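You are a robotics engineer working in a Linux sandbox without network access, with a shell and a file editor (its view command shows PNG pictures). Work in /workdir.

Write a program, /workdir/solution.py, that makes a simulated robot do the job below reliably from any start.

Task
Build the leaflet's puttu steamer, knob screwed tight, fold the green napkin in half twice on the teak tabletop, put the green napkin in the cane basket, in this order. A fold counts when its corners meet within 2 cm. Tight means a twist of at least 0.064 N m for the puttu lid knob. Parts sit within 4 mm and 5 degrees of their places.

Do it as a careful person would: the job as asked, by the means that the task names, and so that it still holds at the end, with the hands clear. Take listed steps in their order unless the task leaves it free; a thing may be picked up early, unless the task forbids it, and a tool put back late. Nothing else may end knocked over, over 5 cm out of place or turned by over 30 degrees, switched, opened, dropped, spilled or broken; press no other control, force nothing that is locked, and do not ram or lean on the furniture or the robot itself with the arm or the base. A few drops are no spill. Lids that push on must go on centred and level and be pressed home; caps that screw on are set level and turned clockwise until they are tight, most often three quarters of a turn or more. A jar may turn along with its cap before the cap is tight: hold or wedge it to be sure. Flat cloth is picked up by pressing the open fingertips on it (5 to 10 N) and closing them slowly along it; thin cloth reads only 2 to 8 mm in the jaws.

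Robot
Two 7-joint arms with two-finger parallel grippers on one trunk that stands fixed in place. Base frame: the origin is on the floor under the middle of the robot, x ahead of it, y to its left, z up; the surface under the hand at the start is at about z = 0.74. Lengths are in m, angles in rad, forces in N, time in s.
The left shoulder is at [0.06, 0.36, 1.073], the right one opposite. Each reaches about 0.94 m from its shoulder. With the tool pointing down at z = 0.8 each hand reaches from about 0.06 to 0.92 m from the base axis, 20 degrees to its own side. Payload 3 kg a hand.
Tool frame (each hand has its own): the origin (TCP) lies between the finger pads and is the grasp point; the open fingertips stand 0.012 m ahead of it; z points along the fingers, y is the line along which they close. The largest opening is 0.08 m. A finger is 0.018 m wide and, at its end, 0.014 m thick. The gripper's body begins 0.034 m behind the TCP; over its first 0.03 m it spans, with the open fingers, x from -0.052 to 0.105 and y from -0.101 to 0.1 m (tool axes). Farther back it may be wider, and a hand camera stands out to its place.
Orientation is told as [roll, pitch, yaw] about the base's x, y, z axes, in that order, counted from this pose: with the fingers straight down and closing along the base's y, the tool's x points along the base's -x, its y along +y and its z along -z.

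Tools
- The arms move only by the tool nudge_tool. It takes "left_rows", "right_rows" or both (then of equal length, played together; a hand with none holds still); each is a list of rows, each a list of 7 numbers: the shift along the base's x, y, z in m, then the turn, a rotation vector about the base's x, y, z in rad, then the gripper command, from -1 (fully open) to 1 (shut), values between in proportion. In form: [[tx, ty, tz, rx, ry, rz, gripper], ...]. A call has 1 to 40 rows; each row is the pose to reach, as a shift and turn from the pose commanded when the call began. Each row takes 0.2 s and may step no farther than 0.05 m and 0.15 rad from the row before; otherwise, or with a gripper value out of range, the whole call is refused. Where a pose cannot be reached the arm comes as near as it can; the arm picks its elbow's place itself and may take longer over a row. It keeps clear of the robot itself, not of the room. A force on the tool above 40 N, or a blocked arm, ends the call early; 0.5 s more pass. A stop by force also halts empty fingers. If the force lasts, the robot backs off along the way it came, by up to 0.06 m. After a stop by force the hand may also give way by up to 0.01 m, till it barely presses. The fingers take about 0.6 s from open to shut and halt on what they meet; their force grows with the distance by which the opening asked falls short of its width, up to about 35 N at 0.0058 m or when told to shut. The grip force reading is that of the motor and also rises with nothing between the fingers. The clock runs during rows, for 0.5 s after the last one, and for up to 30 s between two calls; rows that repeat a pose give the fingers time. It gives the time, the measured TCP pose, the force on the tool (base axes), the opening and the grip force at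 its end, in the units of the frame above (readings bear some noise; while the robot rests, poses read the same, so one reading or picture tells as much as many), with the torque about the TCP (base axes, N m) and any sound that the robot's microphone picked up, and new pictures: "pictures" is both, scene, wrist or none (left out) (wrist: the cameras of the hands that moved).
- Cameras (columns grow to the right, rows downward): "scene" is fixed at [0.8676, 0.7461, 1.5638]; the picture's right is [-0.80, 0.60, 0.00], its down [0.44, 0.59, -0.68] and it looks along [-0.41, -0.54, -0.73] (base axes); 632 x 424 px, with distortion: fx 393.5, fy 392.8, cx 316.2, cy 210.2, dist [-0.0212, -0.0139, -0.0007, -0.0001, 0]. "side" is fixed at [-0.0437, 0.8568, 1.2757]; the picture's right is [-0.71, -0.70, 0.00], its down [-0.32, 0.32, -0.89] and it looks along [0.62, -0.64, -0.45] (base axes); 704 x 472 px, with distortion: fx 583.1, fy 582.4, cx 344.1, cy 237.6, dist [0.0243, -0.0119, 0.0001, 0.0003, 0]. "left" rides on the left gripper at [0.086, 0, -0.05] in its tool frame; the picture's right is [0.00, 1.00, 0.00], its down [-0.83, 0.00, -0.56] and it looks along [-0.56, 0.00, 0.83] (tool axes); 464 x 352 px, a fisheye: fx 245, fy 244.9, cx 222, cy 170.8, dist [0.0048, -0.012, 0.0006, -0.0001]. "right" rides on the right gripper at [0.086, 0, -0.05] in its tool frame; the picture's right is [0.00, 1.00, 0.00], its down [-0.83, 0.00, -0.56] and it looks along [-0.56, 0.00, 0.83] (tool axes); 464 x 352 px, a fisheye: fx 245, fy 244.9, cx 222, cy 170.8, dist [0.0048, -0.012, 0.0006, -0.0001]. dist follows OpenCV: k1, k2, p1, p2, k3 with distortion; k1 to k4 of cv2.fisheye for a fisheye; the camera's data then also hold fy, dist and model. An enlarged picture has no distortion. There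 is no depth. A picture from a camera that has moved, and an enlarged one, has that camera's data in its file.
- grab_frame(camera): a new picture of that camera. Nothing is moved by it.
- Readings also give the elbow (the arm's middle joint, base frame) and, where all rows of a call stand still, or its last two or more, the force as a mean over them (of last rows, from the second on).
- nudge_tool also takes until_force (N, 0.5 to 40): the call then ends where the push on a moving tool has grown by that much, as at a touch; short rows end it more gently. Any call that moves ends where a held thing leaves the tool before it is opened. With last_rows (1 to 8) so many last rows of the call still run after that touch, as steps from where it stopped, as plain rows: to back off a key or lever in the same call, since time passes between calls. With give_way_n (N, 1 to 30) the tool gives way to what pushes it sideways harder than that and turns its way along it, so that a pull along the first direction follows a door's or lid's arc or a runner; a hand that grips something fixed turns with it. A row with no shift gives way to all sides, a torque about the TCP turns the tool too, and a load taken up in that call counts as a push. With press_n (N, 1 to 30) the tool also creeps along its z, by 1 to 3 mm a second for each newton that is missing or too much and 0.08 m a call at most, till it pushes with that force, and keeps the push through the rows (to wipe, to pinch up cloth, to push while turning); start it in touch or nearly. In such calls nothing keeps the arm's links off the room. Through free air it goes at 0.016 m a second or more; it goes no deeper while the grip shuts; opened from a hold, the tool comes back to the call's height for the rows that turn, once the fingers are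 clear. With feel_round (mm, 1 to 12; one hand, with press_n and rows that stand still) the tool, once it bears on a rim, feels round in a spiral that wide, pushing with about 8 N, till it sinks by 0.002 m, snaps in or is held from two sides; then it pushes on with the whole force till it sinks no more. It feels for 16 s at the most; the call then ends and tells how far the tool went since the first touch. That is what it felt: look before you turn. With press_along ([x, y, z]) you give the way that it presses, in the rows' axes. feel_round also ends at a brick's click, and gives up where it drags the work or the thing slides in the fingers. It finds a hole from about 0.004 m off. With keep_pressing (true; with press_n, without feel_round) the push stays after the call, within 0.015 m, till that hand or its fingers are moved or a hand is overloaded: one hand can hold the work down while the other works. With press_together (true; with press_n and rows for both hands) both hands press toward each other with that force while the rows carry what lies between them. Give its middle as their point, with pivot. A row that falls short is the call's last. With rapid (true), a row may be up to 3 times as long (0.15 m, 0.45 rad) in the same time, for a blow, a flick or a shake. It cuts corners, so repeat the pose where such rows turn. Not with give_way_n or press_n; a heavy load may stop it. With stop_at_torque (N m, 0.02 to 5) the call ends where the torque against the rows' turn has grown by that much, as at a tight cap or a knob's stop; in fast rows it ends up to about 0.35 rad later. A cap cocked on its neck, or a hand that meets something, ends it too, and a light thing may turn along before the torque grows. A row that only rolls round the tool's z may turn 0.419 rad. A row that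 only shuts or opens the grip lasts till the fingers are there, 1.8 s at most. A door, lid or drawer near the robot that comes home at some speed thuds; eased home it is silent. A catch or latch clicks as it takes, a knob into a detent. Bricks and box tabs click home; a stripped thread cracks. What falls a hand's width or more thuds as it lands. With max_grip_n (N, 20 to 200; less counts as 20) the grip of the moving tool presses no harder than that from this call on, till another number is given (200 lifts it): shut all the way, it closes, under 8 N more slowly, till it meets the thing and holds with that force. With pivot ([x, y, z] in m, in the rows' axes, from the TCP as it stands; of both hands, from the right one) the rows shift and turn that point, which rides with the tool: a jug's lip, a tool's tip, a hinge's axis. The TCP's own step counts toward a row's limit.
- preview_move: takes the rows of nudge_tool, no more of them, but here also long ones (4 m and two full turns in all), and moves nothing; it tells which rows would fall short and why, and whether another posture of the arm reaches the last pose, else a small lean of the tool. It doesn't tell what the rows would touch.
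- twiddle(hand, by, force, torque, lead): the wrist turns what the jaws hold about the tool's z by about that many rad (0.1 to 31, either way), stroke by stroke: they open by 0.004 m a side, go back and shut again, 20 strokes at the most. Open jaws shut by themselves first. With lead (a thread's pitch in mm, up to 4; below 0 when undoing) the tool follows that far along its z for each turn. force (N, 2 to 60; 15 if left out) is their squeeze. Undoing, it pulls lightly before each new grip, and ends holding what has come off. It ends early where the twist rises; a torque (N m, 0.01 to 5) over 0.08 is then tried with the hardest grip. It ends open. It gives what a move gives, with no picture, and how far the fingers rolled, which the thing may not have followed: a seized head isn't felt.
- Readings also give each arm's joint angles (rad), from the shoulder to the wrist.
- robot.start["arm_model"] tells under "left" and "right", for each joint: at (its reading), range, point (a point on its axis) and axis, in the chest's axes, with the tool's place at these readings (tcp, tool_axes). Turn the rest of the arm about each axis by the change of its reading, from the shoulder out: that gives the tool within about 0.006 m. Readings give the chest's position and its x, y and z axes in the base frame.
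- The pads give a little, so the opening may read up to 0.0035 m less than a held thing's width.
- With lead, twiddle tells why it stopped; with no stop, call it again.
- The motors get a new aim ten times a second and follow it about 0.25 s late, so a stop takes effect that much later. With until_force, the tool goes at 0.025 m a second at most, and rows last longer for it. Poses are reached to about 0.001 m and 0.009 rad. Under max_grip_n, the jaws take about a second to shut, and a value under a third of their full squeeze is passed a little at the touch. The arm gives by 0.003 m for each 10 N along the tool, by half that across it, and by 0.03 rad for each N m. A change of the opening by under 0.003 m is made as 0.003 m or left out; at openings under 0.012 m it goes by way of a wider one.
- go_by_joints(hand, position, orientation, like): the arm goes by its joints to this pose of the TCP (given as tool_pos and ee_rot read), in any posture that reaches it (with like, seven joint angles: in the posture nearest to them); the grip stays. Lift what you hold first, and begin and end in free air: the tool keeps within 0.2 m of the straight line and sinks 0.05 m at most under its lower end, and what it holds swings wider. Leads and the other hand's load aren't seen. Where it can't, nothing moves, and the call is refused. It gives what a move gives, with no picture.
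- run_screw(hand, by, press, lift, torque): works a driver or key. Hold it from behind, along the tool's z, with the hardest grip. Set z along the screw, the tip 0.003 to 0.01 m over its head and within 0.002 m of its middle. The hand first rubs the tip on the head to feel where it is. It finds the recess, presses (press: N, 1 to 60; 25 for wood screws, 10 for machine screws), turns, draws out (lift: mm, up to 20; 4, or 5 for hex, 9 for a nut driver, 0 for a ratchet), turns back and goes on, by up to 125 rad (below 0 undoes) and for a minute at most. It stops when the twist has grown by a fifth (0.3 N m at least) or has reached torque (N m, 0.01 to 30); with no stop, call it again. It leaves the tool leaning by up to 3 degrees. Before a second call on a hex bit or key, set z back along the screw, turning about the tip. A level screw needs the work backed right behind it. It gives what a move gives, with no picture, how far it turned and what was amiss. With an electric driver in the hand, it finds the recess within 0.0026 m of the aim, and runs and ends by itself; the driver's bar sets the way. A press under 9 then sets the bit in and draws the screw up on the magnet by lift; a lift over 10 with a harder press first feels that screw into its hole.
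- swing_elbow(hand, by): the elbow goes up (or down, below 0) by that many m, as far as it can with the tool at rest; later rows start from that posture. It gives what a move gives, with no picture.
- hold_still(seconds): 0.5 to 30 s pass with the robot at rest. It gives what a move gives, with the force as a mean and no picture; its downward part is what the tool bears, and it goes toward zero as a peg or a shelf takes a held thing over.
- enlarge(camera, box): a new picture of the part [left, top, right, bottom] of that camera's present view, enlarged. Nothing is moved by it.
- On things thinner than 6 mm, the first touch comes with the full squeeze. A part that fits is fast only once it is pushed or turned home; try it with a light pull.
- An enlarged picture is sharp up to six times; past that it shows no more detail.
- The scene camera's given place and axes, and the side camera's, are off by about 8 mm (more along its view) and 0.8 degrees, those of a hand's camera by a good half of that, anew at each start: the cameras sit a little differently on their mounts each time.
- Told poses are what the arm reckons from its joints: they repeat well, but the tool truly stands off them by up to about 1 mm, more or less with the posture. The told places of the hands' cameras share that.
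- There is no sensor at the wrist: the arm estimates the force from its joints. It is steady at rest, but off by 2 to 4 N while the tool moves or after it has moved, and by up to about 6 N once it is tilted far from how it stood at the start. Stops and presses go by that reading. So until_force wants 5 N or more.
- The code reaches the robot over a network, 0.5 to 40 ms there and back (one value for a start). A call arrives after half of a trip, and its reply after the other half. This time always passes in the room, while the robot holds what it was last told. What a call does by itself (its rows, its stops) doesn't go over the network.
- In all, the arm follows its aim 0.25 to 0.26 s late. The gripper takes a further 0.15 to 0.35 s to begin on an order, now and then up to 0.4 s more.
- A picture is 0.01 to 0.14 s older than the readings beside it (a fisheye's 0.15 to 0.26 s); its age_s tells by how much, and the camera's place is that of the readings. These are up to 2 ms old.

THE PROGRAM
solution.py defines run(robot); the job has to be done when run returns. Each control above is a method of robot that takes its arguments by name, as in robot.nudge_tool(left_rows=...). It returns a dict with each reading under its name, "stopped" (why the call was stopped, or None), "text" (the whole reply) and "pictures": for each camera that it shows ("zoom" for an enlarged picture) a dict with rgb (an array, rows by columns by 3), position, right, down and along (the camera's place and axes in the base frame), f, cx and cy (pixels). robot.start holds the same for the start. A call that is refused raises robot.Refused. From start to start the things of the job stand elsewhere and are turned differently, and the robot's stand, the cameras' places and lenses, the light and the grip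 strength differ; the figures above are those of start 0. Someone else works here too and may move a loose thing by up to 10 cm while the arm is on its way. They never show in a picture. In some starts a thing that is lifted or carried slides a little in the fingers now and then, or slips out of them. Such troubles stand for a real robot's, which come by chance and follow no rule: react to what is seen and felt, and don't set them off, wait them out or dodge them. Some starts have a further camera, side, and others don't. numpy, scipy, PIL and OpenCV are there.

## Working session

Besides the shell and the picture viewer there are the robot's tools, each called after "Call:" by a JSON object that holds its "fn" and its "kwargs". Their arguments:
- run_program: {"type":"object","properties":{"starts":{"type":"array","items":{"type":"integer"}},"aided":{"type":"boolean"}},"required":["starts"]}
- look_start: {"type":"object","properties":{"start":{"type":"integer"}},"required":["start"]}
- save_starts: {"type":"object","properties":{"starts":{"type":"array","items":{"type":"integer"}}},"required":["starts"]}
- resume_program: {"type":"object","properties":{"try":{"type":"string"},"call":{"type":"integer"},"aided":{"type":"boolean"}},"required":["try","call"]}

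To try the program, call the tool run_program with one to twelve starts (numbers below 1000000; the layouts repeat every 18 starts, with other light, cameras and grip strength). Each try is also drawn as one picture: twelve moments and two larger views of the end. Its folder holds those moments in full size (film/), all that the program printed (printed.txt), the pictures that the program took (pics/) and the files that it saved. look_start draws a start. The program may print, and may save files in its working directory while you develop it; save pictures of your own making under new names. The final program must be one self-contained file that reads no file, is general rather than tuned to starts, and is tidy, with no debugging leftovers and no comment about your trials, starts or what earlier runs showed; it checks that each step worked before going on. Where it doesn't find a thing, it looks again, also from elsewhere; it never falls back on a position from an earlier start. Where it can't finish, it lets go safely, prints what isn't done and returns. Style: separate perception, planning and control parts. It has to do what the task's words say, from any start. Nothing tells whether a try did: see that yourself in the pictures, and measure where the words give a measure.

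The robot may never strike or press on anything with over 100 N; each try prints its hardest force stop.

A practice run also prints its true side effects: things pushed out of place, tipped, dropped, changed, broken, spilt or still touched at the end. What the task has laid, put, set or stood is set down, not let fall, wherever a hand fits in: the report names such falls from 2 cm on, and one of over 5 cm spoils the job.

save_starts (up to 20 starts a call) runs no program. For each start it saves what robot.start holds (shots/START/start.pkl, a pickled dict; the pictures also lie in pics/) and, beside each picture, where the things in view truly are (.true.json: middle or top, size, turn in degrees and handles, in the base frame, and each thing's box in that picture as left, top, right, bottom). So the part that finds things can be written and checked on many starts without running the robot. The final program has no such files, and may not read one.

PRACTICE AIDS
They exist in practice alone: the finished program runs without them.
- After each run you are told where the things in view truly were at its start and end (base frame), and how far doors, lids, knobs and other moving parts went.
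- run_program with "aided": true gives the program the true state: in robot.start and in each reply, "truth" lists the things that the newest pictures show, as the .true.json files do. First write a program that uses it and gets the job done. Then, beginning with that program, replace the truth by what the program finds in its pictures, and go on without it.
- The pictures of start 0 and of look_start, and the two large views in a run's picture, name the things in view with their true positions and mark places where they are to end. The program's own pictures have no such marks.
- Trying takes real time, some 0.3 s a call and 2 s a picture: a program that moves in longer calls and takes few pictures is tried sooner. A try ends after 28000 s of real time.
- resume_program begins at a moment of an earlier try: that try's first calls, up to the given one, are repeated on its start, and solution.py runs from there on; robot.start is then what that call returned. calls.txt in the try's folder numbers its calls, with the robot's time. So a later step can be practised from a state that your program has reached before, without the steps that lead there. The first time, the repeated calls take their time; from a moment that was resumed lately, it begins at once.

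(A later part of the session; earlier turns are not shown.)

Call:
{"fn": "run_program", "kwargs": {"starts": [8,12,13,17,5,9,46,39,40,37,51,52], "aided": true}}

```text
start 8: the program ran to its end; ended at 314 s after 167 calls; force stops 0; side effects: puttu pot is still touched; picture: runs/039_start8/film.png
truly, at the start (base frame, m): puttu pot middle [0.539, 0.408, 0.799], turned 170.0 degrees; steam nozzle middle [0.406, 0.358, 0.77], turned -66.0 degrees; sieve disc middle [0.698, 0.37, 0.764], turned -85.0 degrees; puttu cup lid middle [0.602, 0.603, 0.77], turned 164.0 degrees; puttu cup middle [0.448, 0.68, 0.764], turned 42.0 degrees; puttu lid knob middle [0.757, 0.571, 0.749], turned 129.0 degrees; green napkin middle [0.622, 0.183, 0.762], its own corners [[0.646, 0.171, 0.741], [0.645, 0.279, 0.741], [0.575, 0.255, 0.759], [0.611, 0.043, 0.741]], 21% lying open; teak tabletop top [0.735, 0.153, 0.74], turned -90.0 degrees; cane basket top [0.519, -0.169, 0.745], turned -86.0 degrees; cane basket middle [0.519, -0.169, 0.757], turned -86.0 degrees
truly, at the end (base frame, m): puttu pot middle [0.671, 0.514, 0.855], turned 120.0 degrees; steam nozzle middle [0.405, 0.359, 0.77], turned -65.0 degrees; sieve disc middle [0.726, 0.421, 0.759], turned -74.0 degrees; puttu cup lid middle [0.598, 0.608, 0.77], turned 165.0 degrees; puttu cup middle [0.448, 0.68, 0.764], turned 42.0 degrees; puttu lid knob middle [0.757, 0.571, 0.749], turned 129.0 degrees; green napkin middle [0.613, 0.176, 0.76], its own corners [[0.648, 0.172, 0.741], [0.609, 0.271, 0.741], [0.549, 0.238, 0.755], [0.612, 0.043, 0.741]], 22% lying open; teak tabletop top [0.735, 0.153, 0.74], turned -90.0 degrees; cane basket top [0.519, -0.169, 0.745], turned -86.0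 degrees; yellow prep board middle [0.533, 0.5, 0.745], turned -90.0 degrees; puttu steamer leaflet middle [0.936, 0.57, 0.873], turned -92.0 degrees; cane basket middle [0.519, -0.169, 0.757], turned -86.0 degrees
Building the steamer: the pot is not in the fingers.
Building the steamer: the pot is not in the fingers.
Building the steamer: the pot is not in the fingers.
Building the steamer: the pot is not in the fingers.
Building the steamer: the pot is not in the fingers.
Building the steamer: the pot is not in the fingers.
Building the steamer: the pot is not in the fingers.
Building the steamer: the pot is not in the fingers.

start 12: the program ran to its end; ended at 305 s after 164 calls; force stops 0; side effects: puttu pot is still touched; picture: runs/039_start12/film.png
truly, at the start (base frame, m): puttu pot middle [0.471, 0.278, 0.799], turned 174.0 degrees; steam nozzle middle [0.28, 0.29, 0.772], turned -165.0 degrees; sieve disc middle [0.613, 0.263, 0.761], turned -156.0 degrees; puttu cup lid middle [0.592, 0.365, 0.77], turned -89.0 degrees; puttu cup middle [0.4, 0.495, 0.781], turned -113.0 degrees; puttu lid knob middle [0.264, 0.491, 0.754], turned 38.0 degrees; green napkin middle [0.526, 0.031, 0.764], its own corners [[0.553, 0.036, 0.741], [0.48, 0.116, 0.745], [0.478, 0.102, 0.751], [0.563, -0.119, 0.741]], 23% lying open; teak tabletop top [0.635, 0.053, 0.74], turned -90.0 degrees; cane basket top [0.431, -0.327, 0.745], turned -90.0 degrees; yellow prep board middle [0.445, 0.402, 0.745], turned -90.0 degrees; puttu steamer leaflet middle [0.805, 0.445, 0.873], turned -81.0 degrees; cane basket middle [0.431, -0.327, 0.757], turned -90.0 degrees
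truly, at the end (base frame, m): puttu pot middle [0.47, 0.283, 0.855], turned -171.0 degrees; steam nozzle middle [0.28, 0.29, 0.772], turned -165.0 degrees; sieve disc middle [0.613, 0.262, 0.761], turned -156.0 degrees; puttu cup lid middle [0.592, 0.365, 0.77], turned -89.0 degrees; puttu cup middle [0.4, 0.495, 0.781], turned -113.0 degrees; puttu lid knob middle [0.264, 0.491, 0.754], turned 38.0 degrees; green napkin middle [0.468, -0.019, 0.759], its own corners [[0.496, -0.014, 0.741], [0.445, 0.087, 0.741], [0.37, 0.046, 0.741], [0.561, -0.116, 0.741]], 20% lying open; teak tabletop top [0.635, 0.053, 0.74], turned -90.0 degrees; cane basket top [0.431, -0.327, 0.745], turned -90.0 degrees; yellow prep board middle [0.445, 0.402, 0.745], turned -90.0 degrees; cane basket middle [0.431, -0.327, 0.757], turned -90.0 degrees; puttu steamer leaflet middle [0.805, 0.445, 0.873], turned -81.0 degrees
Building the steamer: the pot is not in the fingers.
Building the steamer: the pot is not in the fingers.
Building the steamer: the pot is not in the fingers.
Building the steamer: the pot is not in the fingers.
Building the steamer: the pot is not in the fingers.
Building the steamer: the pot is not in the fingers.
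Building the steamer: the pot is not in the fingers.
Building the steamer: the pot is not in the fingers.

start 13: the program ran to its end; ended at 317 s after 166 calls; force stops 0; side effects: puttu pot is still touched; picture: runs/039_start13/film.png
truly, at the start (base frame, m): puttu pot middle [0.502, 0.342, 0.799], turned 16.0 degrees; steam nozzle middle [0.346, 0.318, 0.772], turned -48.0 degrees; sieve disc middle [0.624, 0.39, 0.764], turned -156.0 degrees; puttu cup lid middle [0.618, 0.549, 0.77], turned -38.0 degrees; puttu cup middle [0.325, 0.561, 0.781], turned 98.0 degrees; puttu lid knob middle [0.396, 0.593, 0.752], turned 5.0 degrees; green napkin middle [0.551, 0.118, 0.766], its own corners [[0.583, 0.115, 0.741], [0.552, 0.223, 0.741], [0.504, 0.175, 0.768], [0.573, -0.035, 0.746]], 19% lying open; teak tabletop top [0.685, 0.103, 0.74], turned -90.0 degrees; cane basket top [0.469, -0.217, 0.745], turned -103.0 degrees; yellow prep board middle [0.496, 0.441, 0.745], turned -88.0 degrees; cane basket middle [0.469, -0.217, 0.757], turned -103.0 degrees
truly, at the end (base frame, m): puttu pot middle [0.517, 0.402, 1.104], turned -19.0 degrees; steam nozzle middle [0.346, 0.318, 0.772], turned -47.0 degrees; sieve disc middle [0.624, 0.39, 0.764], turned -156.0 degrees; puttu cup lid middle [0.618, 0.549, 0.77], turned -38.0 degrees; puttu cup middle [0.325, 0.561, 0.781], turned 98.0 degrees; puttu lid knob middle [0.396, 0.593, 0.752], turned 5.0 degrees; green napkin middle [0.514, 0.089, 0.76], its own corners [[0.585, 0.117, 0.741], [0.456, 0.183, 0.741], [0.435, 0.12, 0.764], [0.584, -0.037, 0.741]], 22% lying open; teak tabletop top [0.685, 0.103, 0.74], turned -90.0 degrees; cane basket top [0.469, -0.217, 0.745],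 turned -103.0 degrees; yellow prep board middle [0.496, 0.441, 0.745], turned -88.0 degrees; cane basket middle [0.469, -0.217, 0.757], turned -103.0 degrees
Building the steamer: the pot is not in the fingers.
Building the steamer: the pot is not in the fingers.
Building the steamer: the pot is not in the fingers.
Building the steamer: the pot is not in the fingers.
Building the steamer: the pot is not in the fingers.
Building the steamer: the pot is not in the fingers.
Building the steamer: the pot is not in the fingers.
Building the steamer: the pot is not in the fingers.

start 17: the program ran to its end; ended at 332 s after 170 calls; force stops 1, the hardest at 40 N; side effects: puttu pot is still touched; picture: runs/039_start17/film.png
truly, at the start (base frame, m): puttu pot middle [0.486, 0.387, 0.799], turned 114.0 degrees; steam nozzle middle [0.317, 0.36, 0.769], turned 177.0 degrees; sieve disc middle [0.602, 0.468, 0.764], turned 158.0 degrees; puttu cup lid middle [0.555, 0.597, 0.77], turned 130.0 degrees; puttu cup middle [0.392, 0.681, 0.764], turned 27.0 degrees; puttu lid knob middle [0.281, 0.462, 0.759], turned -101.0 degrees; green napkin middle [0.512, 0.13, 0.758], its own corners [[0.518, 0.119, 0.744], [0.529, 0.221, 0.741], [0.464, 0.174, 0.745], [0.554, -0.022, 0.741]], 26% lying open; teak tabletop top [0.635, 0.153, 0.74], turned -90.0 degrees; cane basket top [0.415, -0.217, 0.745], turned -89.0 degrees; yellow prep board middle [0.445, 0.502, 0.745], turned -90.0 degrees; cane basket middle [0.415, -0.217, 0.757], turned -89.0 degrees; puttu steamer leaflet middle [0.757, 0.585, 0.873], turned -87.0 degrees
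truly, at the end (base frame, m): puttu pot middle [0.275, 0.431, 1.105], turned -167.0 degrees; steam nozzle middle [0.317, 0.359, 0.769], turned 177.0 degrees; sieve disc middle [0.602, 0.468, 0.764], turned 158.0 degrees; puttu cup lid middle [0.555, 0.597, 0.77], turned 130.0 degrees; puttu cup middle [0.392, 0.681, 0.764], turned 27.0 degrees; puttu lid knob middle [0.281, 0.462, 0.759], turned -101.0 degrees; green napkin middle [0.504, 0.145, 0.75], its own corners [[0.57, 0.137, 0.741], [0.533, 0.242, 0.741], [0.427, 0.191, 0.746], [0.533, -0.026, 0.741]], 34% lying open; teak tabletop top [0.635, 0.153, 0.74], turned -90.0 degrees; cane basket top [0.415, -0.217, 0.745], turned -89.0 degrees; cane basket middle [0.415, -0.217, 0.757], turned -89.0 degrees; yellow prep board middle [0.445, 0.502, 0.745], turned -90.0 degrees
Building the steamer: the pot is not in the fingers.
Building the steamer: the pot is not in the fingers.
Building the steamer: the pot is not in the fingers.
Building the steamer: the pot is not in the fingers.
Building the steamer: the pot is not in the fingers.
Building the steamer: the pot is not in the fingers.
Building the steamer: the pot is not in the fingers.
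Building the steamer: the pot is not in the fingers.

start 5: the program ran to its end; ended at 302 s after 167 calls; force stops 0; side effects: puttu pot is still touched; picture: runs/039_start5/film.png
truly, at the start (base frame, m): puttu pot middle [0.574, 0.43, 0.799], turned 26.0 degrees; steam nozzle middle [0.416, 0.428, 0.772], turned 41.0 degrees; sieve disc middle [0.715, 0.513, 0.764], turned -10.0 degrees; puttu cup lid middle [0.68, 0.638, 0.77], turned -54.0 degrees; puttu cup middle [0.506, 0.624, 0.781], turned 25.0 degrees; puttu lid knob middle [0.445, 0.526, 0.759], turned 91.0 degrees; green napkin middle [0.624, 0.117, 0.765], its own corners [[0.627, 0.113, 0.741], [0.631, 0.212, 0.741], [0.575, 0.182, 0.768], [0.641, -0.019, 0.797]], 18% lying open; teak tabletop top [0.785, 0.153, 0.74], turned -90.0 degrees; cane basket top [0.651, -0.132, 0.745], turned -107.0 degrees; cane basket middle [0.651, -0.132, 0.757], turned -107.0 degrees; yellow prep board middle [0.58, 0.518, 0.745], turned -89.0 degrees
truly, at the end (base frame, m): puttu pot middle [0.696, 0.355, 0.855], turned 103.0 degrees; steam nozzle middle [0.417, 0.428, 0.772], turned 42.0 degrees; sieve disc middle [0.715, 0.515, 0.764], turned -10.0 degrees; puttu cup lid middle [0.68, 0.639, 0.77], turned -53.0 degrees; puttu cup middle [0.506, 0.624, 0.781], turned 26.0 degrees; puttu lid knob middle [0.445, 0.527, 0.759], turned 91.0 degrees; green napkin middle [0.56, 0.054, 0.76], its own corners [[0.572, 0.067, 0.741], [0.516, 0.122, 0.744], [0.474, 0.034, 0.769], [0.655, 0.025, 0.778]], 15% lying open; teak tabletop top [0.785, 0.153, 0.74], turned -90.0 degrees; cane basket top [0.651, -0.132, 0.745], turned -107.0 degrees; yellow prep board middle [0.58, 0.52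, 0.745], turned -89.0 degrees; puttu steamer leaflet middle [0.901, 0.592, 0.873], turned -95.0 degrees
Building the steamer: the pot is not in the fingers.
Building the steamer: the pot is not in the fingers.
Building the steamer: the pot is not in the fingers.
Building the steamer: the pot is not in the fingers.
Building the steamer: the pot is not in the fingers.
Building the steamer: the pot is not in the fingers.
Building the steamer: the pot is not in the fingers.
Building the steamer: the pot is not in the fingers.

start 9: the program ran to its end; ended at 315 s after 168 calls; force stops 0; side effects: puttu pot is still touched; picture: runs/039_start9/film.png
truly, at the start (base frame, m): puttu pot middle [0.572, 0.367, 0.799], turned 49.0 degrees; steam nozzle middle [0.427, 0.366, 0.772], turned 94.0 degrees; sieve disc middle [0.71, 0.441, 0.764], turned 108.0 degrees; puttu cup lid middle [0.626, 0.566, 0.77], turned -162.0 degrees; puttu cup middle [0.486, 0.523, 0.781], turned -176.0 degrees; puttu lid knob middle [0.378, 0.434, 0.759], turned -135.0 degrees; green napkin middle [0.516, 0.071, 0.76], its own corners [[0.542, 0.069, 0.741], [0.518, 0.167, 0.741], [0.463, 0.123, 0.759], [0.549, -0.071, 0.741]], 21% lying open; teak tabletop top [0.735, 0.103, 0.74], turned -90.0 degrees; cane basket top [0.532, -0.24, 0.745], turned -88.0 degrees; cane basket middle [0.532, -0.24, 0.757], turned -88.0 degrees; yellow prep board middle [0.546, 0.455, 0.745], turned -86.0 degrees
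truly, at the end (base frame, m): puttu pot middle [0.731, 0.222, 0.855], turned -131.0 degrees; steam nozzle middle [0.427, 0.366, 0.772], turned 94.0 degrees; sieve disc middle [0.71, 0.441, 0.764], turned 108.0 degrees; puttu cup lid middle [0.626, 0.565, 0.77], turned -162.0 degrees; puttu cup middle [0.486, 0.522, 0.781], turned -176.0 degrees; puttu lid knob middle [0.378, 0.434, 0.759], turned -135.0 degrees; green napkin middle [0.493, 0.062, 0.752], its own corners [[0.523, 0.076, 0.741], [0.46, 0.174, 0.741], [0.425, 0.091, 0.758], [0.541, -0.066, 0.741]], 25% lying open; teak tabletop top [0.735, 0.103, 0.74], turned -90.0 degrees; cane basket top [0.532, -0.24, 0.745], turned -88.0 degrees; cane basket middle [0.532, -0.24, 0.757], turned -88.0 degrees; puttu steamer leaflet middle [0.931, 0.477, 0.873], turned -96.0 degrees; yellow prep board middle [0.546, 0.455, 0.745], turned -86.0 degrees
Building the steamer: the pot is not in the fingers.
Building the steamer: the pot is not in the fingers.
Building the steamer: the pot is not in the fingers.
Building the steamer: the pot is not in the fingers.
Building the steamer: the pot is not in the fingers.
Building the steamer: the pot is not in the fingers.
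Building the steamer: the pot is not in the fingers.
Building the steamer: the pot is not in the fingers.

start 46: the program ran to its end; ended at 334 s after 166 calls; force stops 0; side effects: puttu pot is still touched; picture: runs/039_start46/film.png
truly, at the start (base frame, m): puttu pot middle [0.513, 0.425, 0.797], turned 69.0 degrees; steam nozzle middle [0.353, 0.476, 0.772], turned 92.0 degrees; sieve disc middle [0.64, 0.482, 0.764], turned 108.0 degrees; puttu cup lid middle [0.557, 0.639, 0.77], turned 67.0 degrees; puttu cup middle [0.414, 0.642, 0.781], turned -179.0 degrees; puttu lid knob middle [0.359, 0.577, 0.759], turned 91.0 degrees; green napkin middle [0.558, 0.179, 0.764], its own corners [[0.585, 0.186, 0.74], [0.536, 0.279, 0.741], [0.504, 0.24, 0.763], [0.581, 0.06, 0.749]], 18% lying open; teak tabletop top [0.685, 0.203, 0.74], turned -90.0 degrees; cane basket top [0.444, -0.135, 0.745], turned -98.0 degrees; cane basket middle [0.444, -0.135, 0.757], turned -98.0 degrees; yellow prep board middle [0.495, 0.568, 0.745], turned -89.0 degrees
truly, at the end (base frame, m): puttu pot middle [0.642, 0.51, 1.106], turned 133.0 degrees; steam nozzle middle [0.353, 0.476, 0.772], turned 92.0 degrees; sieve disc middle [0.639, 0.482, 0.764], turned 108.0 degrees; puttu cup lid middle [0.557, 0.639, 0.77], turned 67.0 degrees; puttu cup middle [0.414, 0.642, 0.781], turned -179.0 degrees; puttu lid knob middle [0.359, 0.577, 0.759], turned 91.0 degrees; green napkin middle [0.496, 0.07, 0.759], its own corners [[0.53, 0.079, 0.741], [0.477, 0.182, 0.742], [0.426, 0.114, 0.757], [0.566, 0.003, 0.74]], 19% lying open; teak tabletop top [0.685, 0.203, 0.74], turned -90.0 degrees; cane basket top [0.444, -0.135, 0.745], turned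 -98.0 degrees; puttu steamer leaflet middle [0.877, 0.586, 0.873], turned -105.0 degrees; yellow prep board middle [0.494, 0.568, 0.745], turned -89.0 degrees; cane basket middle [0.444, -0.135, 0.757], turned -98.0 degrees
Building the steamer: the pot is not in the fingers.
Building the steamer: the pot is not in the fingers.
Building the steamer: the pot is not in the fingers.
Building the steamer: the pot is not in the fingers.
Building the steamer: the pot is not in the fingers.
Building the steamer: the pot is not in the fingers.
Building the steamer: the pot is not in the fingers.
Building the steamer: the pot is not in the fingers.

start 39: the program ran to its end; ended at 351 s after 170 calls; force stops 0; side effects: puttu pot is still touched; picture: runs/039_start39/film.png
truly, at the start (base frame, m): puttu pot middle [0.482, 0.341, 0.799], turned -89.0 degrees; steam nozzle middle [0.348, 0.291, 0.772], turned -76.0 degrees; sieve disc middle [0.623, 0.361, 0.764], turned 5.0 degrees; puttu cup lid middle [0.543, 0.541, 0.768], turned 137.0 degrees; puttu cup middle [0.367, 0.497, 0.781], turned 173.0 degrees; puttu lid knob middle [0.387, 0.388, 0.759], turned 102.0 degrees; green napkin middle [0.569, 0.015, 0.762], its own corners [[0.592, 0.004, 0.741], [0.597, 0.109, 0.741], [0.552, 0.096, 0.742], [0.497, -0.103, 0.741]], 22% lying open; teak tabletop top [0.685, 0.053, 0.74], turned -90.0 degrees; cane basket top [0.53, -0.283, 0.745], turned -84.0 degrees; yellow prep board middle [0.481, 0.401, 0.745], turned -89.0 degrees; cane basket middle [0.53, -0.283, 0.757], turned -84.0 degrees
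truly, at the end (base frame, m): puttu pot middle [0.656, 0.347, 0.856], turned 159.0 degrees; steam nozzle middle [0.348, 0.292, 0.772], turned -76.0 degrees; sieve disc middle [0.611, 0.366, 0.764], turned 4.0 degrees; puttu cup lid middle [0.542, 0.542, 0.768], turned 136.0 degrees; puttu cup middle [0.366, 0.497, 0.781], turned 173.0 degrees; puttu lid knob middle [0.387, 0.388, 0.759], turned 102.0 degrees; green napkin middle [0.543, -0.01, 0.752], its own corners [[0.588, 0.008, 0.741], [0.606, 0.089, 0.741], [0.53, 0.083, 0.747], [0.491, -0.12, 0.741]], 29% lying open; teak tabletop top [0.685, 0.053, 0.74], turned -90.0 degrees; cane basket top [0.53, -0.283, 0.745], turned -84.0 degrees; yellow prep board middle [0.481, 0.402, 0.745], turned -89.0 degrees; puttu steamer leaflet middle [0.887, 0.481, 0.873], turned -74.0 degrees; cane basket middle [0.53, -0.283, 0.757], turned -84.0 degrees
Building the steamer: the pot is not in the fingers.
Building the steamer: the pot is not in the fingers.
Building the steamer: the pot is not in the fingers.
Building the steamer: the pot is not in the fingers.
Building the steamer: the pot is not in the fingers.
Building the steamer: the pot is not in the fingers.
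Building the steamer: the pot is not in the fingers.
Building the steamer: the pot is not in the fingers.

start 40: the program ran to its end; ended at 322 s after 171 calls; force stops 0; side effects: puttu pot is still touched; picture: runs/039_start40/film.png
truly, at the start (base frame, m): puttu pot middle [0.436, 0.377, 0.799], turned -89.0 degrees; steam nozzle middle [0.293, 0.362, 0.772], turned -133.0 degrees; sieve disc middle [0.595, 0.319, 0.764], turned 137.0 degrees; puttu cup lid middle [0.579, 0.486, 0.77], turned -108.0 degrees; puttu cup middle [0.362, 0.573, 0.781], turned 54.0 degrees; puttu lid knob middle [0.3, 0.446, 0.759], turned 91.0 degrees; green napkin middle [0.431, 0.057, 0.762], its own corners [[0.456, 0.057, 0.741], [0.423, 0.158, 0.741], [0.382, 0.112, 0.771], [0.447, -0.089, 0.741]], 23% lying open; teak tabletop top [0.635, 0.103, 0.74], turned -90.0 degrees; cane basket top [0.417, -0.27, 0.745], turned -77.0 degrees; yellow prep board middle [0.435, 0.437, 0.745], turned -89.0 degrees; puttu steamer leaflet middle [0.785, 0.503, 0.873], turned -97.0 degrees
truly, at the end (base frame, m): puttu pot middle [0.515, 0.234, 0.855], turned 161.0 degrees; steam nozzle middle [0.294, 0.362, 0.772], turned -132.0 degrees; sieve disc middle [0.595, 0.319, 0.764], turned 138.0 degrees; puttu cup lid middle [0.579, 0.486, 0.77], turned -108.0 degrees; puttu cup middle [0.362, 0.573, 0.781], turned 55.0 degrees; puttu lid knob middle [0.301, 0.446, 0.759], turned 91.0 degrees; green napkin middle [0.348, 0.014, 0.756], its own corners [[0.373, 0.033, 0.741], [0.36, 0.118, 0.741], [0.285, 0.07, 0.762], [0.417, -0.11, 0.741]], 25% lying open; teak tabletop top [0.635, 0.103, 0.74], turned -90.0 degrees; cane basket top [0.417, -0.27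, 0.745], turned -77.0 degrees; yellow prep board middle [0.436, 0.437, 0.745], turned -89.0 degrees; cane basket middle [0.417, -0.27, 0.757], turned -77.0 degrees; puttu steamer leaflet middle [0.795, 0.541, 0.873], turned -98.0 degrees
Building the steamer: the pot is not in the fingers.
Building the steamer: the pot is not in the fingers.
Building the steamer: the pot is not in the fingers.
Building the steamer: the pot is not in the fingers.
Building the steamer: the pot is not in the fingers.
Building the steamer: the pot is not in the fingers.
Building the steamer: the pot is not in the fingers.
Building the steamer: the pot is not in the fingers.

start 37: the program ran to its end; ended at 310 s after 166 calls; force stops 0; side effects: puttu pot is still touched; picture: runs/039_start37/film.png
truly, at the start (base frame, m): puttu pot middle [0.554, 0.429, 0.799], turned -33.0 degrees; steam nozzle middle [0.418, 0.459, 0.772], turned 89.0 degrees; sieve disc middle [0.722, 0.517, 0.761], turned 92.0 degrees; puttu cup lid middle [0.609, 0.65, 0.77], turned -153.0 degrees; puttu cup middle [0.465, 0.613, 0.781], turned 179.0 degrees; puttu lid knob middle [0.409, 0.549, 0.759], turned 89.0 degrees; green napkin middle [0.589, 0.264, 0.764], its own corners [[0.602, 0.25, 0.742], [0.609, 0.36, 0.741], [0.546, 0.336, 0.743], [0.598, 0.119, 0.747]], 18% lying open; teak tabletop top [0.735, 0.203, 0.74], turned -90.0 degrees; cane basket top [0.511, -0.165, 0.745], turned -77.0 degrees; yellow prep board middle [0.544, 0.537, 0.745], turned -91.0 degrees; cane basket middle [0.511, -0.165, 0.757], turned -77.0 degrees
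truly, at the end (base frame, m): puttu pot middle [0.743, 0.349, 0.855], turned 65.0 degrees; steam nozzle middle [0.417, 0.459, 0.772], turned 89.0 degrees; sieve disc middle [0.723, 0.517, 0.761], turned 92.0 degrees; puttu cup lid middle [0.609, 0.649, 0.77], turned -153.0 degrees; puttu cup middle [0.465, 0.613, 0.781], turned 179.0 degrees; puttu lid knob middle [0.409, 0.549, 0.759], turned 89.0 degrees; green napkin middle [0.496, 0.213, 0.757], its own corners [[0.531, 0.228, 0.741], [0.456, 0.304, 0.741], [0.401, 0.214, 0.744], [0.619, 0.137, 0.746]], 21% lying open; teak tabletop top [0.735, 0.203, 0.74], turned -90.0 degrees; cane basket top [0.511, -0.165, 0.745], turned -77.0 degrees; cane basket middle [0.511, -0.165, 0.757], turned -77.0 degrees; yellow prep board middle [0.543, 0.537, 0.745], turned -91.0 degrees; puttu steamer leaflet middle [0.912, 0.64, 0.873], turned -76.0 degrees
Building the steamer: the pot is not in the fingers.
Building the steamer: the pot is not in the fingers.
Building the steamer: the pot is not in the fingers.
Building the steamer: the pot is not in the fingers.
Building the steamer: the pot is not in the fingers.
Building the steamer: the pot is not in the fingers.
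Building the steamer: the pot is not in the fingers.
Building the steamer: the pot is not in the fingers.

start 51: the program ran to its end; ended at 313 s after 165 calls; force stops 0; side effects: puttu pot is still touched; picture: runs/039_start51/film.png
truly, at the start (base frame, m): puttu pot middle [0.472, 0.388, 0.799], turned 10.0 degrees; steam nozzle middle [0.31, 0.431, 0.772], turned -10.0 degrees; sieve disc middle [0.597, 0.575, 0.764], turned 146.0 degrees; puttu cup lid middle [0.499, 0.592, 0.77], turned 10.0 degrees; puttu cup middle [0.282, 0.604, 0.781], turned 26.0 degrees; puttu lid knob middle [0.519, 0.509, 0.759], turned 87.0 degrees; green napkin middle [0.551, 0.16, 0.759], its own corners [[0.571, 0.157, 0.741], [0.549, 0.264, 0.741], [0.489, 0.208, 0.754], [0.574, 0.016, 0.741]], 23% lying open; teak tabletop top [0.635, 0.153, 0.74], turned -90.0 degrees; cane basket top [0.441, -0.157, 0.745], turned -58.0 degrees; yellow prep board middle [0.445, 0.507, 0.745], turned -80.0 degrees; cane basket middle [0.441, -0.157, 0.757], turned -58.0 degrees
truly, at the end (base frame, m): puttu pot middle [0.417, 0.32, 0.852], turned 15.0 degrees; steam nozzle middle [0.311, 0.431, 0.772], turned -10.0 degrees; sieve disc middle [0.598, 0.576, 0.764], turned 146.0 degrees; puttu cup lid middle [0.499, 0.593, 0.77], turned 10.0 degrees; puttu cup middle [0.283, 0.604, 0.781], turned 26.0 degrees; puttu lid knob middle [0.462, 0.538, 0.759], turned 70.0 degrees; green napkin middle [0.574, 0.102, 0.754], its own corners [[0.616, 0.148, 0.74], [0.507, 0.175, 0.741], [0.506, 0.109, 0.763], [0.602, -0.003, 0.741]], 24% lying open; teak tabletop top [0.635, 0.153, 0.74], turned -90.0 degrees; cane basket top [0.441, -0.157, 0.745], turned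 -58.0 degrees; yellow prep board middle [0.446, 0.507, 0.745], turned -80.0 degrees; cane basket middle [0.441, -0.157, 0.757], turned -58.0 degrees
Building the steamer: the pot is not in the fingers.
Building the steamer: the pot is not in the fingers.
Building the steamer: the pot is not in the fingers.
Building the steamer: the pot is not in the fingers.
Building the steamer: the pot is not in the fingers.
Building the steamer: the fingers ran into something on the way to the pot.
Building the steamer: the pot is not in the fingers.
Building the steamer: the pot is not in the fingers.

start 52: the program ran to its end; ended at 331 s after 173 calls; force stops 1, the hardest at 40 N; side effects: puttu pot is still touched; picture: runs/039_start52/film.png
truly, at the start (base frame, m): puttu pot middle [0.469, 0.363, 0.799], turned 178.0 degrees; steam nozzle middle [0.337, 0.349, 0.772], turned -133.0 degrees; sieve disc middle [0.649, 0.443, 0.764], turned 110.0 degrees; puttu cup lid middle [0.576, 0.571, 0.77], turned 149.0 degrees; puttu cup middle [0.404, 0.566, 0.781], turned -74.0 degrees; puttu lid knob middle [0.32, 0.468, 0.759], turned -145.0 degrees; green napkin middle [0.502, 0.124, 0.765], its own corners [[0.527, 0.111, 0.741], [0.502, 0.224, 0.741], [0.442, 0.183, 0.774], [0.534, -0.045, 0.743]], 21% lying open; teak tabletop top [0.685, 0.103, 0.74], turned -90.0 degrees; cane basket top [0.502, -0.266, 0.745], turned -87.0 degrees; yellow prep board middle [0.489, 0.456, 0.745], turned -87.0 degrees; cane basket middle [0.502, -0.266, 0.757], turned -87.0 degrees
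truly, at the end (base frame, m): puttu pot middle [0.356, 0.381, 1.106], turned 94.0 degrees; steam nozzle middle [0.336, 0.349, 0.772], turned -133.0 degrees; sieve disc middle [0.648, 0.443, 0.764], turned 110.0 degrees; puttu cup lid middle [0.576, 0.571, 0.77], turned 149.0 degrees; puttu cup middle [0.404, 0.566, 0.781], turned -74.0 degrees; puttu lid knob middle [0.32, 0.468, 0.759], turned -145.0 degrees; green napkin middle [0.464, 0.071, 0.757], its own corners [[0.489, 0.067, 0.741], [0.532, 0.16, 0.743], [0.461, 0.141, 0.764], [0.471, -0.075, 0.741]], 21% lying open; teak tabletop top [0.685, 0.103, 0.74], turned -90.0 degrees; cane basket top [0.502, -0.266, 0.745], turned -87.0 degrees; cane basket middle [0.502, -0.266, 0.757], turned -87.0 degrees; yellow prep board middle [0.489, 0.456, 0.745], turned -88.0 degrees
Building the steamer: the pot is not in the fingers.
Building the steamer: the pot is not in the fingers.
Building the steamer: the pot is not in the fingers.
Building the steamer: the pot is not in the fingers.
Building the steamer: the pot is not in the fingers.
Building the steamer: the pot is not in the fingers.
Building the steamer: the pot is not in the fingers.
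Building the steamer: the pot is not in the fingers.
```

```bash
cd /workdir; head -24 runs/039_start8/log.txt | cut -c1-200; grep -h "close pot" runs/039_*/log.txt | awk '{print $5}' | sort | uniq -c | sort -k2 | awk '{printf "%s:%s ",$2,$1}'; grep -h "^ARM" runs/039_*/log.txt | cut -c1-210 | head -70
```

```text
mount [  1.3071  -2.1124  -8.2016   0.9415 -10.4318  -6.237 ] front 0.33999999999999997
   survey pot err [ 0.8 -3.7 -2.8] tilt 5/0 true [0.539, 0.408, 0.799] 170.0
   survey nozzle err [ 0.5  2.7 -0.9] tilt 16/18 true [0.406, 0.358, 0.77] -66.0
   survey cup err [0.8 0.3 2.2] tilt 65/65 true [0.448, 0.68, 0.764] 42.0
   survey sieve err [-0.5  3.4 -0.1] tilt 1/0 true [0.698, 0.37, 0.764] -85.0
   survey lid err [-1.8  1.  -0.4] tilt 1/0 true [0.602, 0.603, 0.77] 164.0
   survey knob err [ 0.8  3.9 -3.2] tilt 26/180 true [0.757, 0.571, 0.749] 129.0
   inspect v4-5 #21 t31.1 pot err [-0.5  1.7 -0.8] tilt 1/0 true [0.539, 0.408, 0.799] 170.0
   close pot pitch 0.0 0.0184 0.038
PRINT Building the steamer: the pot is not in the fingers.
   inspect v6-7 #36 t58.4 pot err [ 0.4  2.3 -3.3] tilt 1/0 true [0.539, 0.408, 0.799] 170.0
   close pot pitch 0.0 0.0164 0.038
PRINT Building the steamer: the pot is not in the fingers.
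   inspect v8-9 #51 t85.1 pot err [ 3.5 -0.7 -3.6] tilt 4/0 true [0.538, 0.409, 0.799] 170.0
   close pot pitch 0.0 0.0164 0.038
PRINT Building the steamer: the pot is not in the fingers.
   inspect v10-11 #66 t112.8 pot err [-1.  -2.4 -3.3] tilt 5/0 true [0.539, 0.41, 0.799] 169.0
   close pot pitch 0.0 0.018 0.038
PRINT Building the steamer: the pot is not in the fingers.
   inspect v12-13 #81 t141.2 pot err [-1.2  0.5 -1.9] tilt 2/0 true [0.539, 0.411, 0.799] 170.0
   close pot pitch 0.0 0.0176 0.038
PRINT Building the steamer: the pot is not in the fingers.
   inspect v14-15 #97 t169.7 pot err [-0.7 -0.2 -2.1] tilt 3/0 true [0.54, 0.413, 0.799] 170.0
   close pot pitch 0.0 0.0164 0.038
0.0122:1 0.0139:1 0.014:1 0.0143:1 0.0149:4 0.0154:1 0.0157:1 0.0159:1 0.0161:2 0.0162:2 0.0163:2 0.0164:4 0.0166:2 0.0167:1 0.0168:1 0.0169:2 0.0171:1 0.0173:1 0.0174:1 0.0175:1 0.0176:2 0.0177:2 0.0178:1 0.0179:1 0.018:3 0.0181:1 0.0182:2 0.0184:5 0.0185:1 0.0187:1 0.0188:1 0.0189:2 0.019:1 0.0191:7 0.0192:1 0.0194:3 0.0196:6 0.0197:3 0.0198:2 0.02:1 0.0202:2 0.0204:1 0.0205:2 0.0206:1 0.0207:1 0.0208:2 0.0209:1 0.0212:1 0.0214:1 0.0216:1 0.0218:1 0.0221:1 0.0222:1 0.0223:1 0.0226:1 ARM mid [ 0.4687 -0.0046  0.85  ] psi 0.78 lean 0.0 span 0.120 gap 0.001 model -0.016 None
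ARM mid [ 0.3439 -0.0933  1.1   ] psi -0.59 lean 0.0 span 0.120 gap 0.011 model 0.011 None
ARM mid [ 0.4808 -0.0095  0.85  ] psi -0.73 lean 0.0 span 0.120 gap 0.001 model -0.012 None
ARM mid [0.3954 0.0386 1.1   ] psi -0.69 lean 0.0 span 0.120 gap 0.004 model -0.004 None
ARM mid [0.5683 0.0284 0.85  ] psi 0.57 lean 0.2 span 0.120 gap 0.039 model 0.035 None
ARM mid [0.5329 0.0058 1.1   ] psi -0.87 lean 0.0 span 0.121 gap 0.005 model -0.030 None
ARM mid [0.5115 0.2251 1.1   ] psi -1.07 lean 0.0 span 0.148 gap 0.007 model -0.060 None
ARM mid [0.4173 0.1595 0.85  ] psi -1.37 lean 0.0 span 0.151 gap 0.013 model -0.058 stopped in row 13 (left hand): the arm was blocked (hand on something outside); the commanded pose is now the measured one
ARM fail [0.442  0.0145 0.85  ] 1.0054389049643375 go_by_joints was refused: it found no way there; nothing moved [array([-0.511, -0.531,  0.   ,  2.443,  0.003,  1.229, -0.511]), array([ 0.908, -0.068,  0.246,
ARM mid [0.4126 0.1515 1.1   ] psi -0.60 lean 0.2 span 0.120 gap 0.021 model 0.027 None
ARM mid [0.4098 0.0669 1.1   ] psi -1.53 lean 0.0 span 0.189 gap 0.020 model -0.025 stopped in row 11 (left hand): the arm was blocked (hand on something outside); the commanded pose is now the measured one
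ARM mid [0.4475 0.0497 0.85  ] psi -0.94 lean 0.2 span 0.120 gap 0.009 model 0.004 None
ARM mid [0.4182 0.0584 0.85  ] psi 1.48 lean 0.0 span 0.119 gap 0.003 model -0.066 None
ARM mid [0.5698 0.0977 0.85  ] psi 1.11 lean 0.0 span 0.120 gap 0.003 model -0.043 None
ARM mid [0.3689 0.1628 1.1   ] psi 0.51 lean 0.0 span 0.119 gap 0.010 model 0.010 None
ARM mid [0.4792 0.3119 0.85  ] psi -1.17 lean 0.2 span 0.121 gap -0.023 model -0.027 None
ARM mid [0.4853 0.0864 1.1   ] psi -1.00 lean 0.2 span 0.121 gap 0.019 model 0.007 None
ARM mid [0.4783 0.2476 0.85  ] psi -1.41 lean 0.2 span 0.120 gap -0.029 model -0.033 None
ARM mid [0.5155 0.1171 1.1   ] psi -0.94 lean 0.0 span 0.120 gap 0.005 model -0.052 None
ARM mid [0.5681 0.1711 0.85  ] psi -1.15 lean 0.0 span 0.169 gap 0.016 model -0.041 stopped in row 12 (left hand): the arm was blocked (hand on something outside); the commanded pose is now the measured one
ARM mid [ 0.4036 -0.0322  0.85  ] psi -1.50 lean 0.2 span 0.119 gap 0.012 model -0.009 None
ARM mid [0.5344 0.1929 0.85  ] psi -0.79 lean 0.2 span 0.120 gap 0.008 model -0.003 None
ARM mid [0.3999 0.1801 0.85  ] psi -1.54 lean 0.2 span 0.120 gap -0.030 model -0.024 None
ARM mid [ 0.5889 -0.0009  0.85  ] psi -0.96 lean 0.2 span 0.120 gap 0.010 model 0.005 None
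ARM mid [0.479  0.1676 0.85  ] psi -1.16 lean 0.0 span 0.121 gap 0.002 model -0.074 None
ARM mid [0.5911 0.0557 0.85  ] psi 1.06 lean 0.0 span 0.120 gap 0.002 model -0.045 None
ARM mid [0.5186 0.1871 0.85  ] psi -1.58 lean 0.2 span 0.119 gap -0.042 model -0.046 None
ARM mid [0.3878 0.0432 0.85  ] psi -1.51 lean 0.2 span 0.118 gap 0.008 model -0.011 None
ARM mid [0.5615 0.1058 0.85  ] psi 0.77 lean 0.0 span 0.150 gap 0.013 model 0.007 None
ARM mid [0.3484 0.0587 0.85  ] psi -1.15 lean 0.2 span 0.120 gap 0.009 model -0.002 None
ARM mid [0.5269 0.1509 0.85  ] psi -1.48 lean 0.0 span 0.194 gap -0.077 model -0.041 stopped in row 11 (left hand): the arm was blocked (hand on something outside); the commanded pose is now the measured one
ARM mid [0.4948 0.0937 0.85  ] psi -0.55 lean 0.0 span 0.121 gap 0.004 model -0.011 None
ARM mid [0.6165 0.1864 0.85  ] psi 0.60 lean 0.2 span 0.120 gap 0.038 model 0.022 None
ARM mid [0.5351 0.1473 0.85  ] psi -0.65 lean 0.2 span 0.120 gap 0.020 model 0.007 None
ARM mid [0.5189 0.276  1.1   ] psi -0.74 lean 0.2 span 0.120 gap 0.012 model -0.001 None
ARM mid [0.599  0.0981 0.85  ] psi -0.72 lean 0.2 span 0.120 gap 0.015 model 0.010 None
ARM mid [0.6134 0.0798 0.85  ] psi -0.69 lean 0.0 span 0.121 gap 0.003 model -0.030 None
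ARM mid [0.5059 0.0756 0.85  ] psi -0.68 lean 0.0 span 0.121 gap 0.005 model -0.022 None
ARM mid [0.5679 0.2133 0.85  ] psi -0.54 lean 0.2 span 0.120 gap 0.013 model 0.007 None
ARM mid [0.514  0.2543 0.85  ] psi -1.57 lean 0.2 span 0.120 gap -0.039 model -0.050 None
ARM mid [0.4862 0.2491 0.85  ] psi -0.90 lean 0.0 span 0.122 gap 0.004 model -0.069 None
ARM mid [0.442  0.2167 0.85  ] psi -1.00 lean 0.0 span 0.120 gap 0.003 model -0.070 None
ARM mid [0.4807 0.0978 0.85  ] psi 0.65 lean 0.0 span 0.120 gap 0.009 model 0.006 None
ARM mid [0.5053 0.1547 1.1   ] psi 0.83 lean 0.0 span 0.144 gap 0.020 model 0.006 None
ARM mid [0.5607 0.0939 0.85  ] psi 0.85 lean 0.0 span 0.169 gap 0.035 model 0.012 None
ARM mid [ 0.4892 -0.0148  0.85  ] psi -0.55 lean 0.2 span 0.120 gap 0.041 model 0.035 None
ARM mid [0.5346 0.1501 0.85  ] psi -1.42 lean 0.0 span 0.188 gap -0.085 model -0.036 None
ARM mid [0.471 0.006 0.85 ] psi 1.14 lean 0.0 span 0.204 gap 0.058 model 0.009 None
ARM mid [0.536  0.1055 0.85  ] psi 0.64 lean 0.2 span 0.120 gap 0.041 model 0.036 None
ARM mid [0.4658 0.1228 1.1   ] psi 0.61 lean 0.0 span 0.120 gap 0.010 model 0.011 None
ARM mid [0.6379 0.0431 0.85  ] psi -0.77 lean 0.0 span 0.120 gap 0.001 model -0.035 None
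ARM mid [0.5436 0.2206 1.1   ] psi -1.29 lean 0.0 span 0.209 gap 0.020 model -0.033 stopped in row 10 (left hand): the arm was blocked (hand on something outside); the commanded pose is now the measured one
ARM mid [0.4495 0.1789 0.85  ] psi -0.90 lean 0.2 span 0.121 gap 0.009 model -0.005 None
ARM mid [0.5199 0.2838 0.85  ] psi -1.37 lean 0.0 span 0.200 gap -0.067 model -0.053 stopped in row 11 (left hand): the arm was blocked (hand on something outside); the commanded pose is now the measured one
ARM mid [0.5147 0.2879 0.85  ] psi -0.89 lean 0.0 span 0.141 gap 0.002 model -0.065 stopped in row 14 (left hand): the arm was blocked (forearm on the other arm); the commanded pose is now the measured one
ARM mid [0.6524 0.0254 0.85  ] psi -0.53 lean 0.0 span 0.119 gap 0.008 model -0.012 None
ARM mid [0.4867 0.0074 1.1   ] psi 1.34 lean 0.0 span 0.224 gap 0.062 model 0.014 None
ARM mid [ 0.6759 -0.0048  0.85  ] psi 0.87 lean 0.0 span 0.121 gap 0.001 model -0.042 None
ARM mid [0.4731 0.0327 1.1   ] psi -0.86 lean 0.0 span 0.121 gap 0.005 model -0.027 None
ARM mid [ 0.6056 -0.0124  0.85  ] psi -0.75 lean 0.2 span 0.120 gap 0.023 model 0.020 None
```

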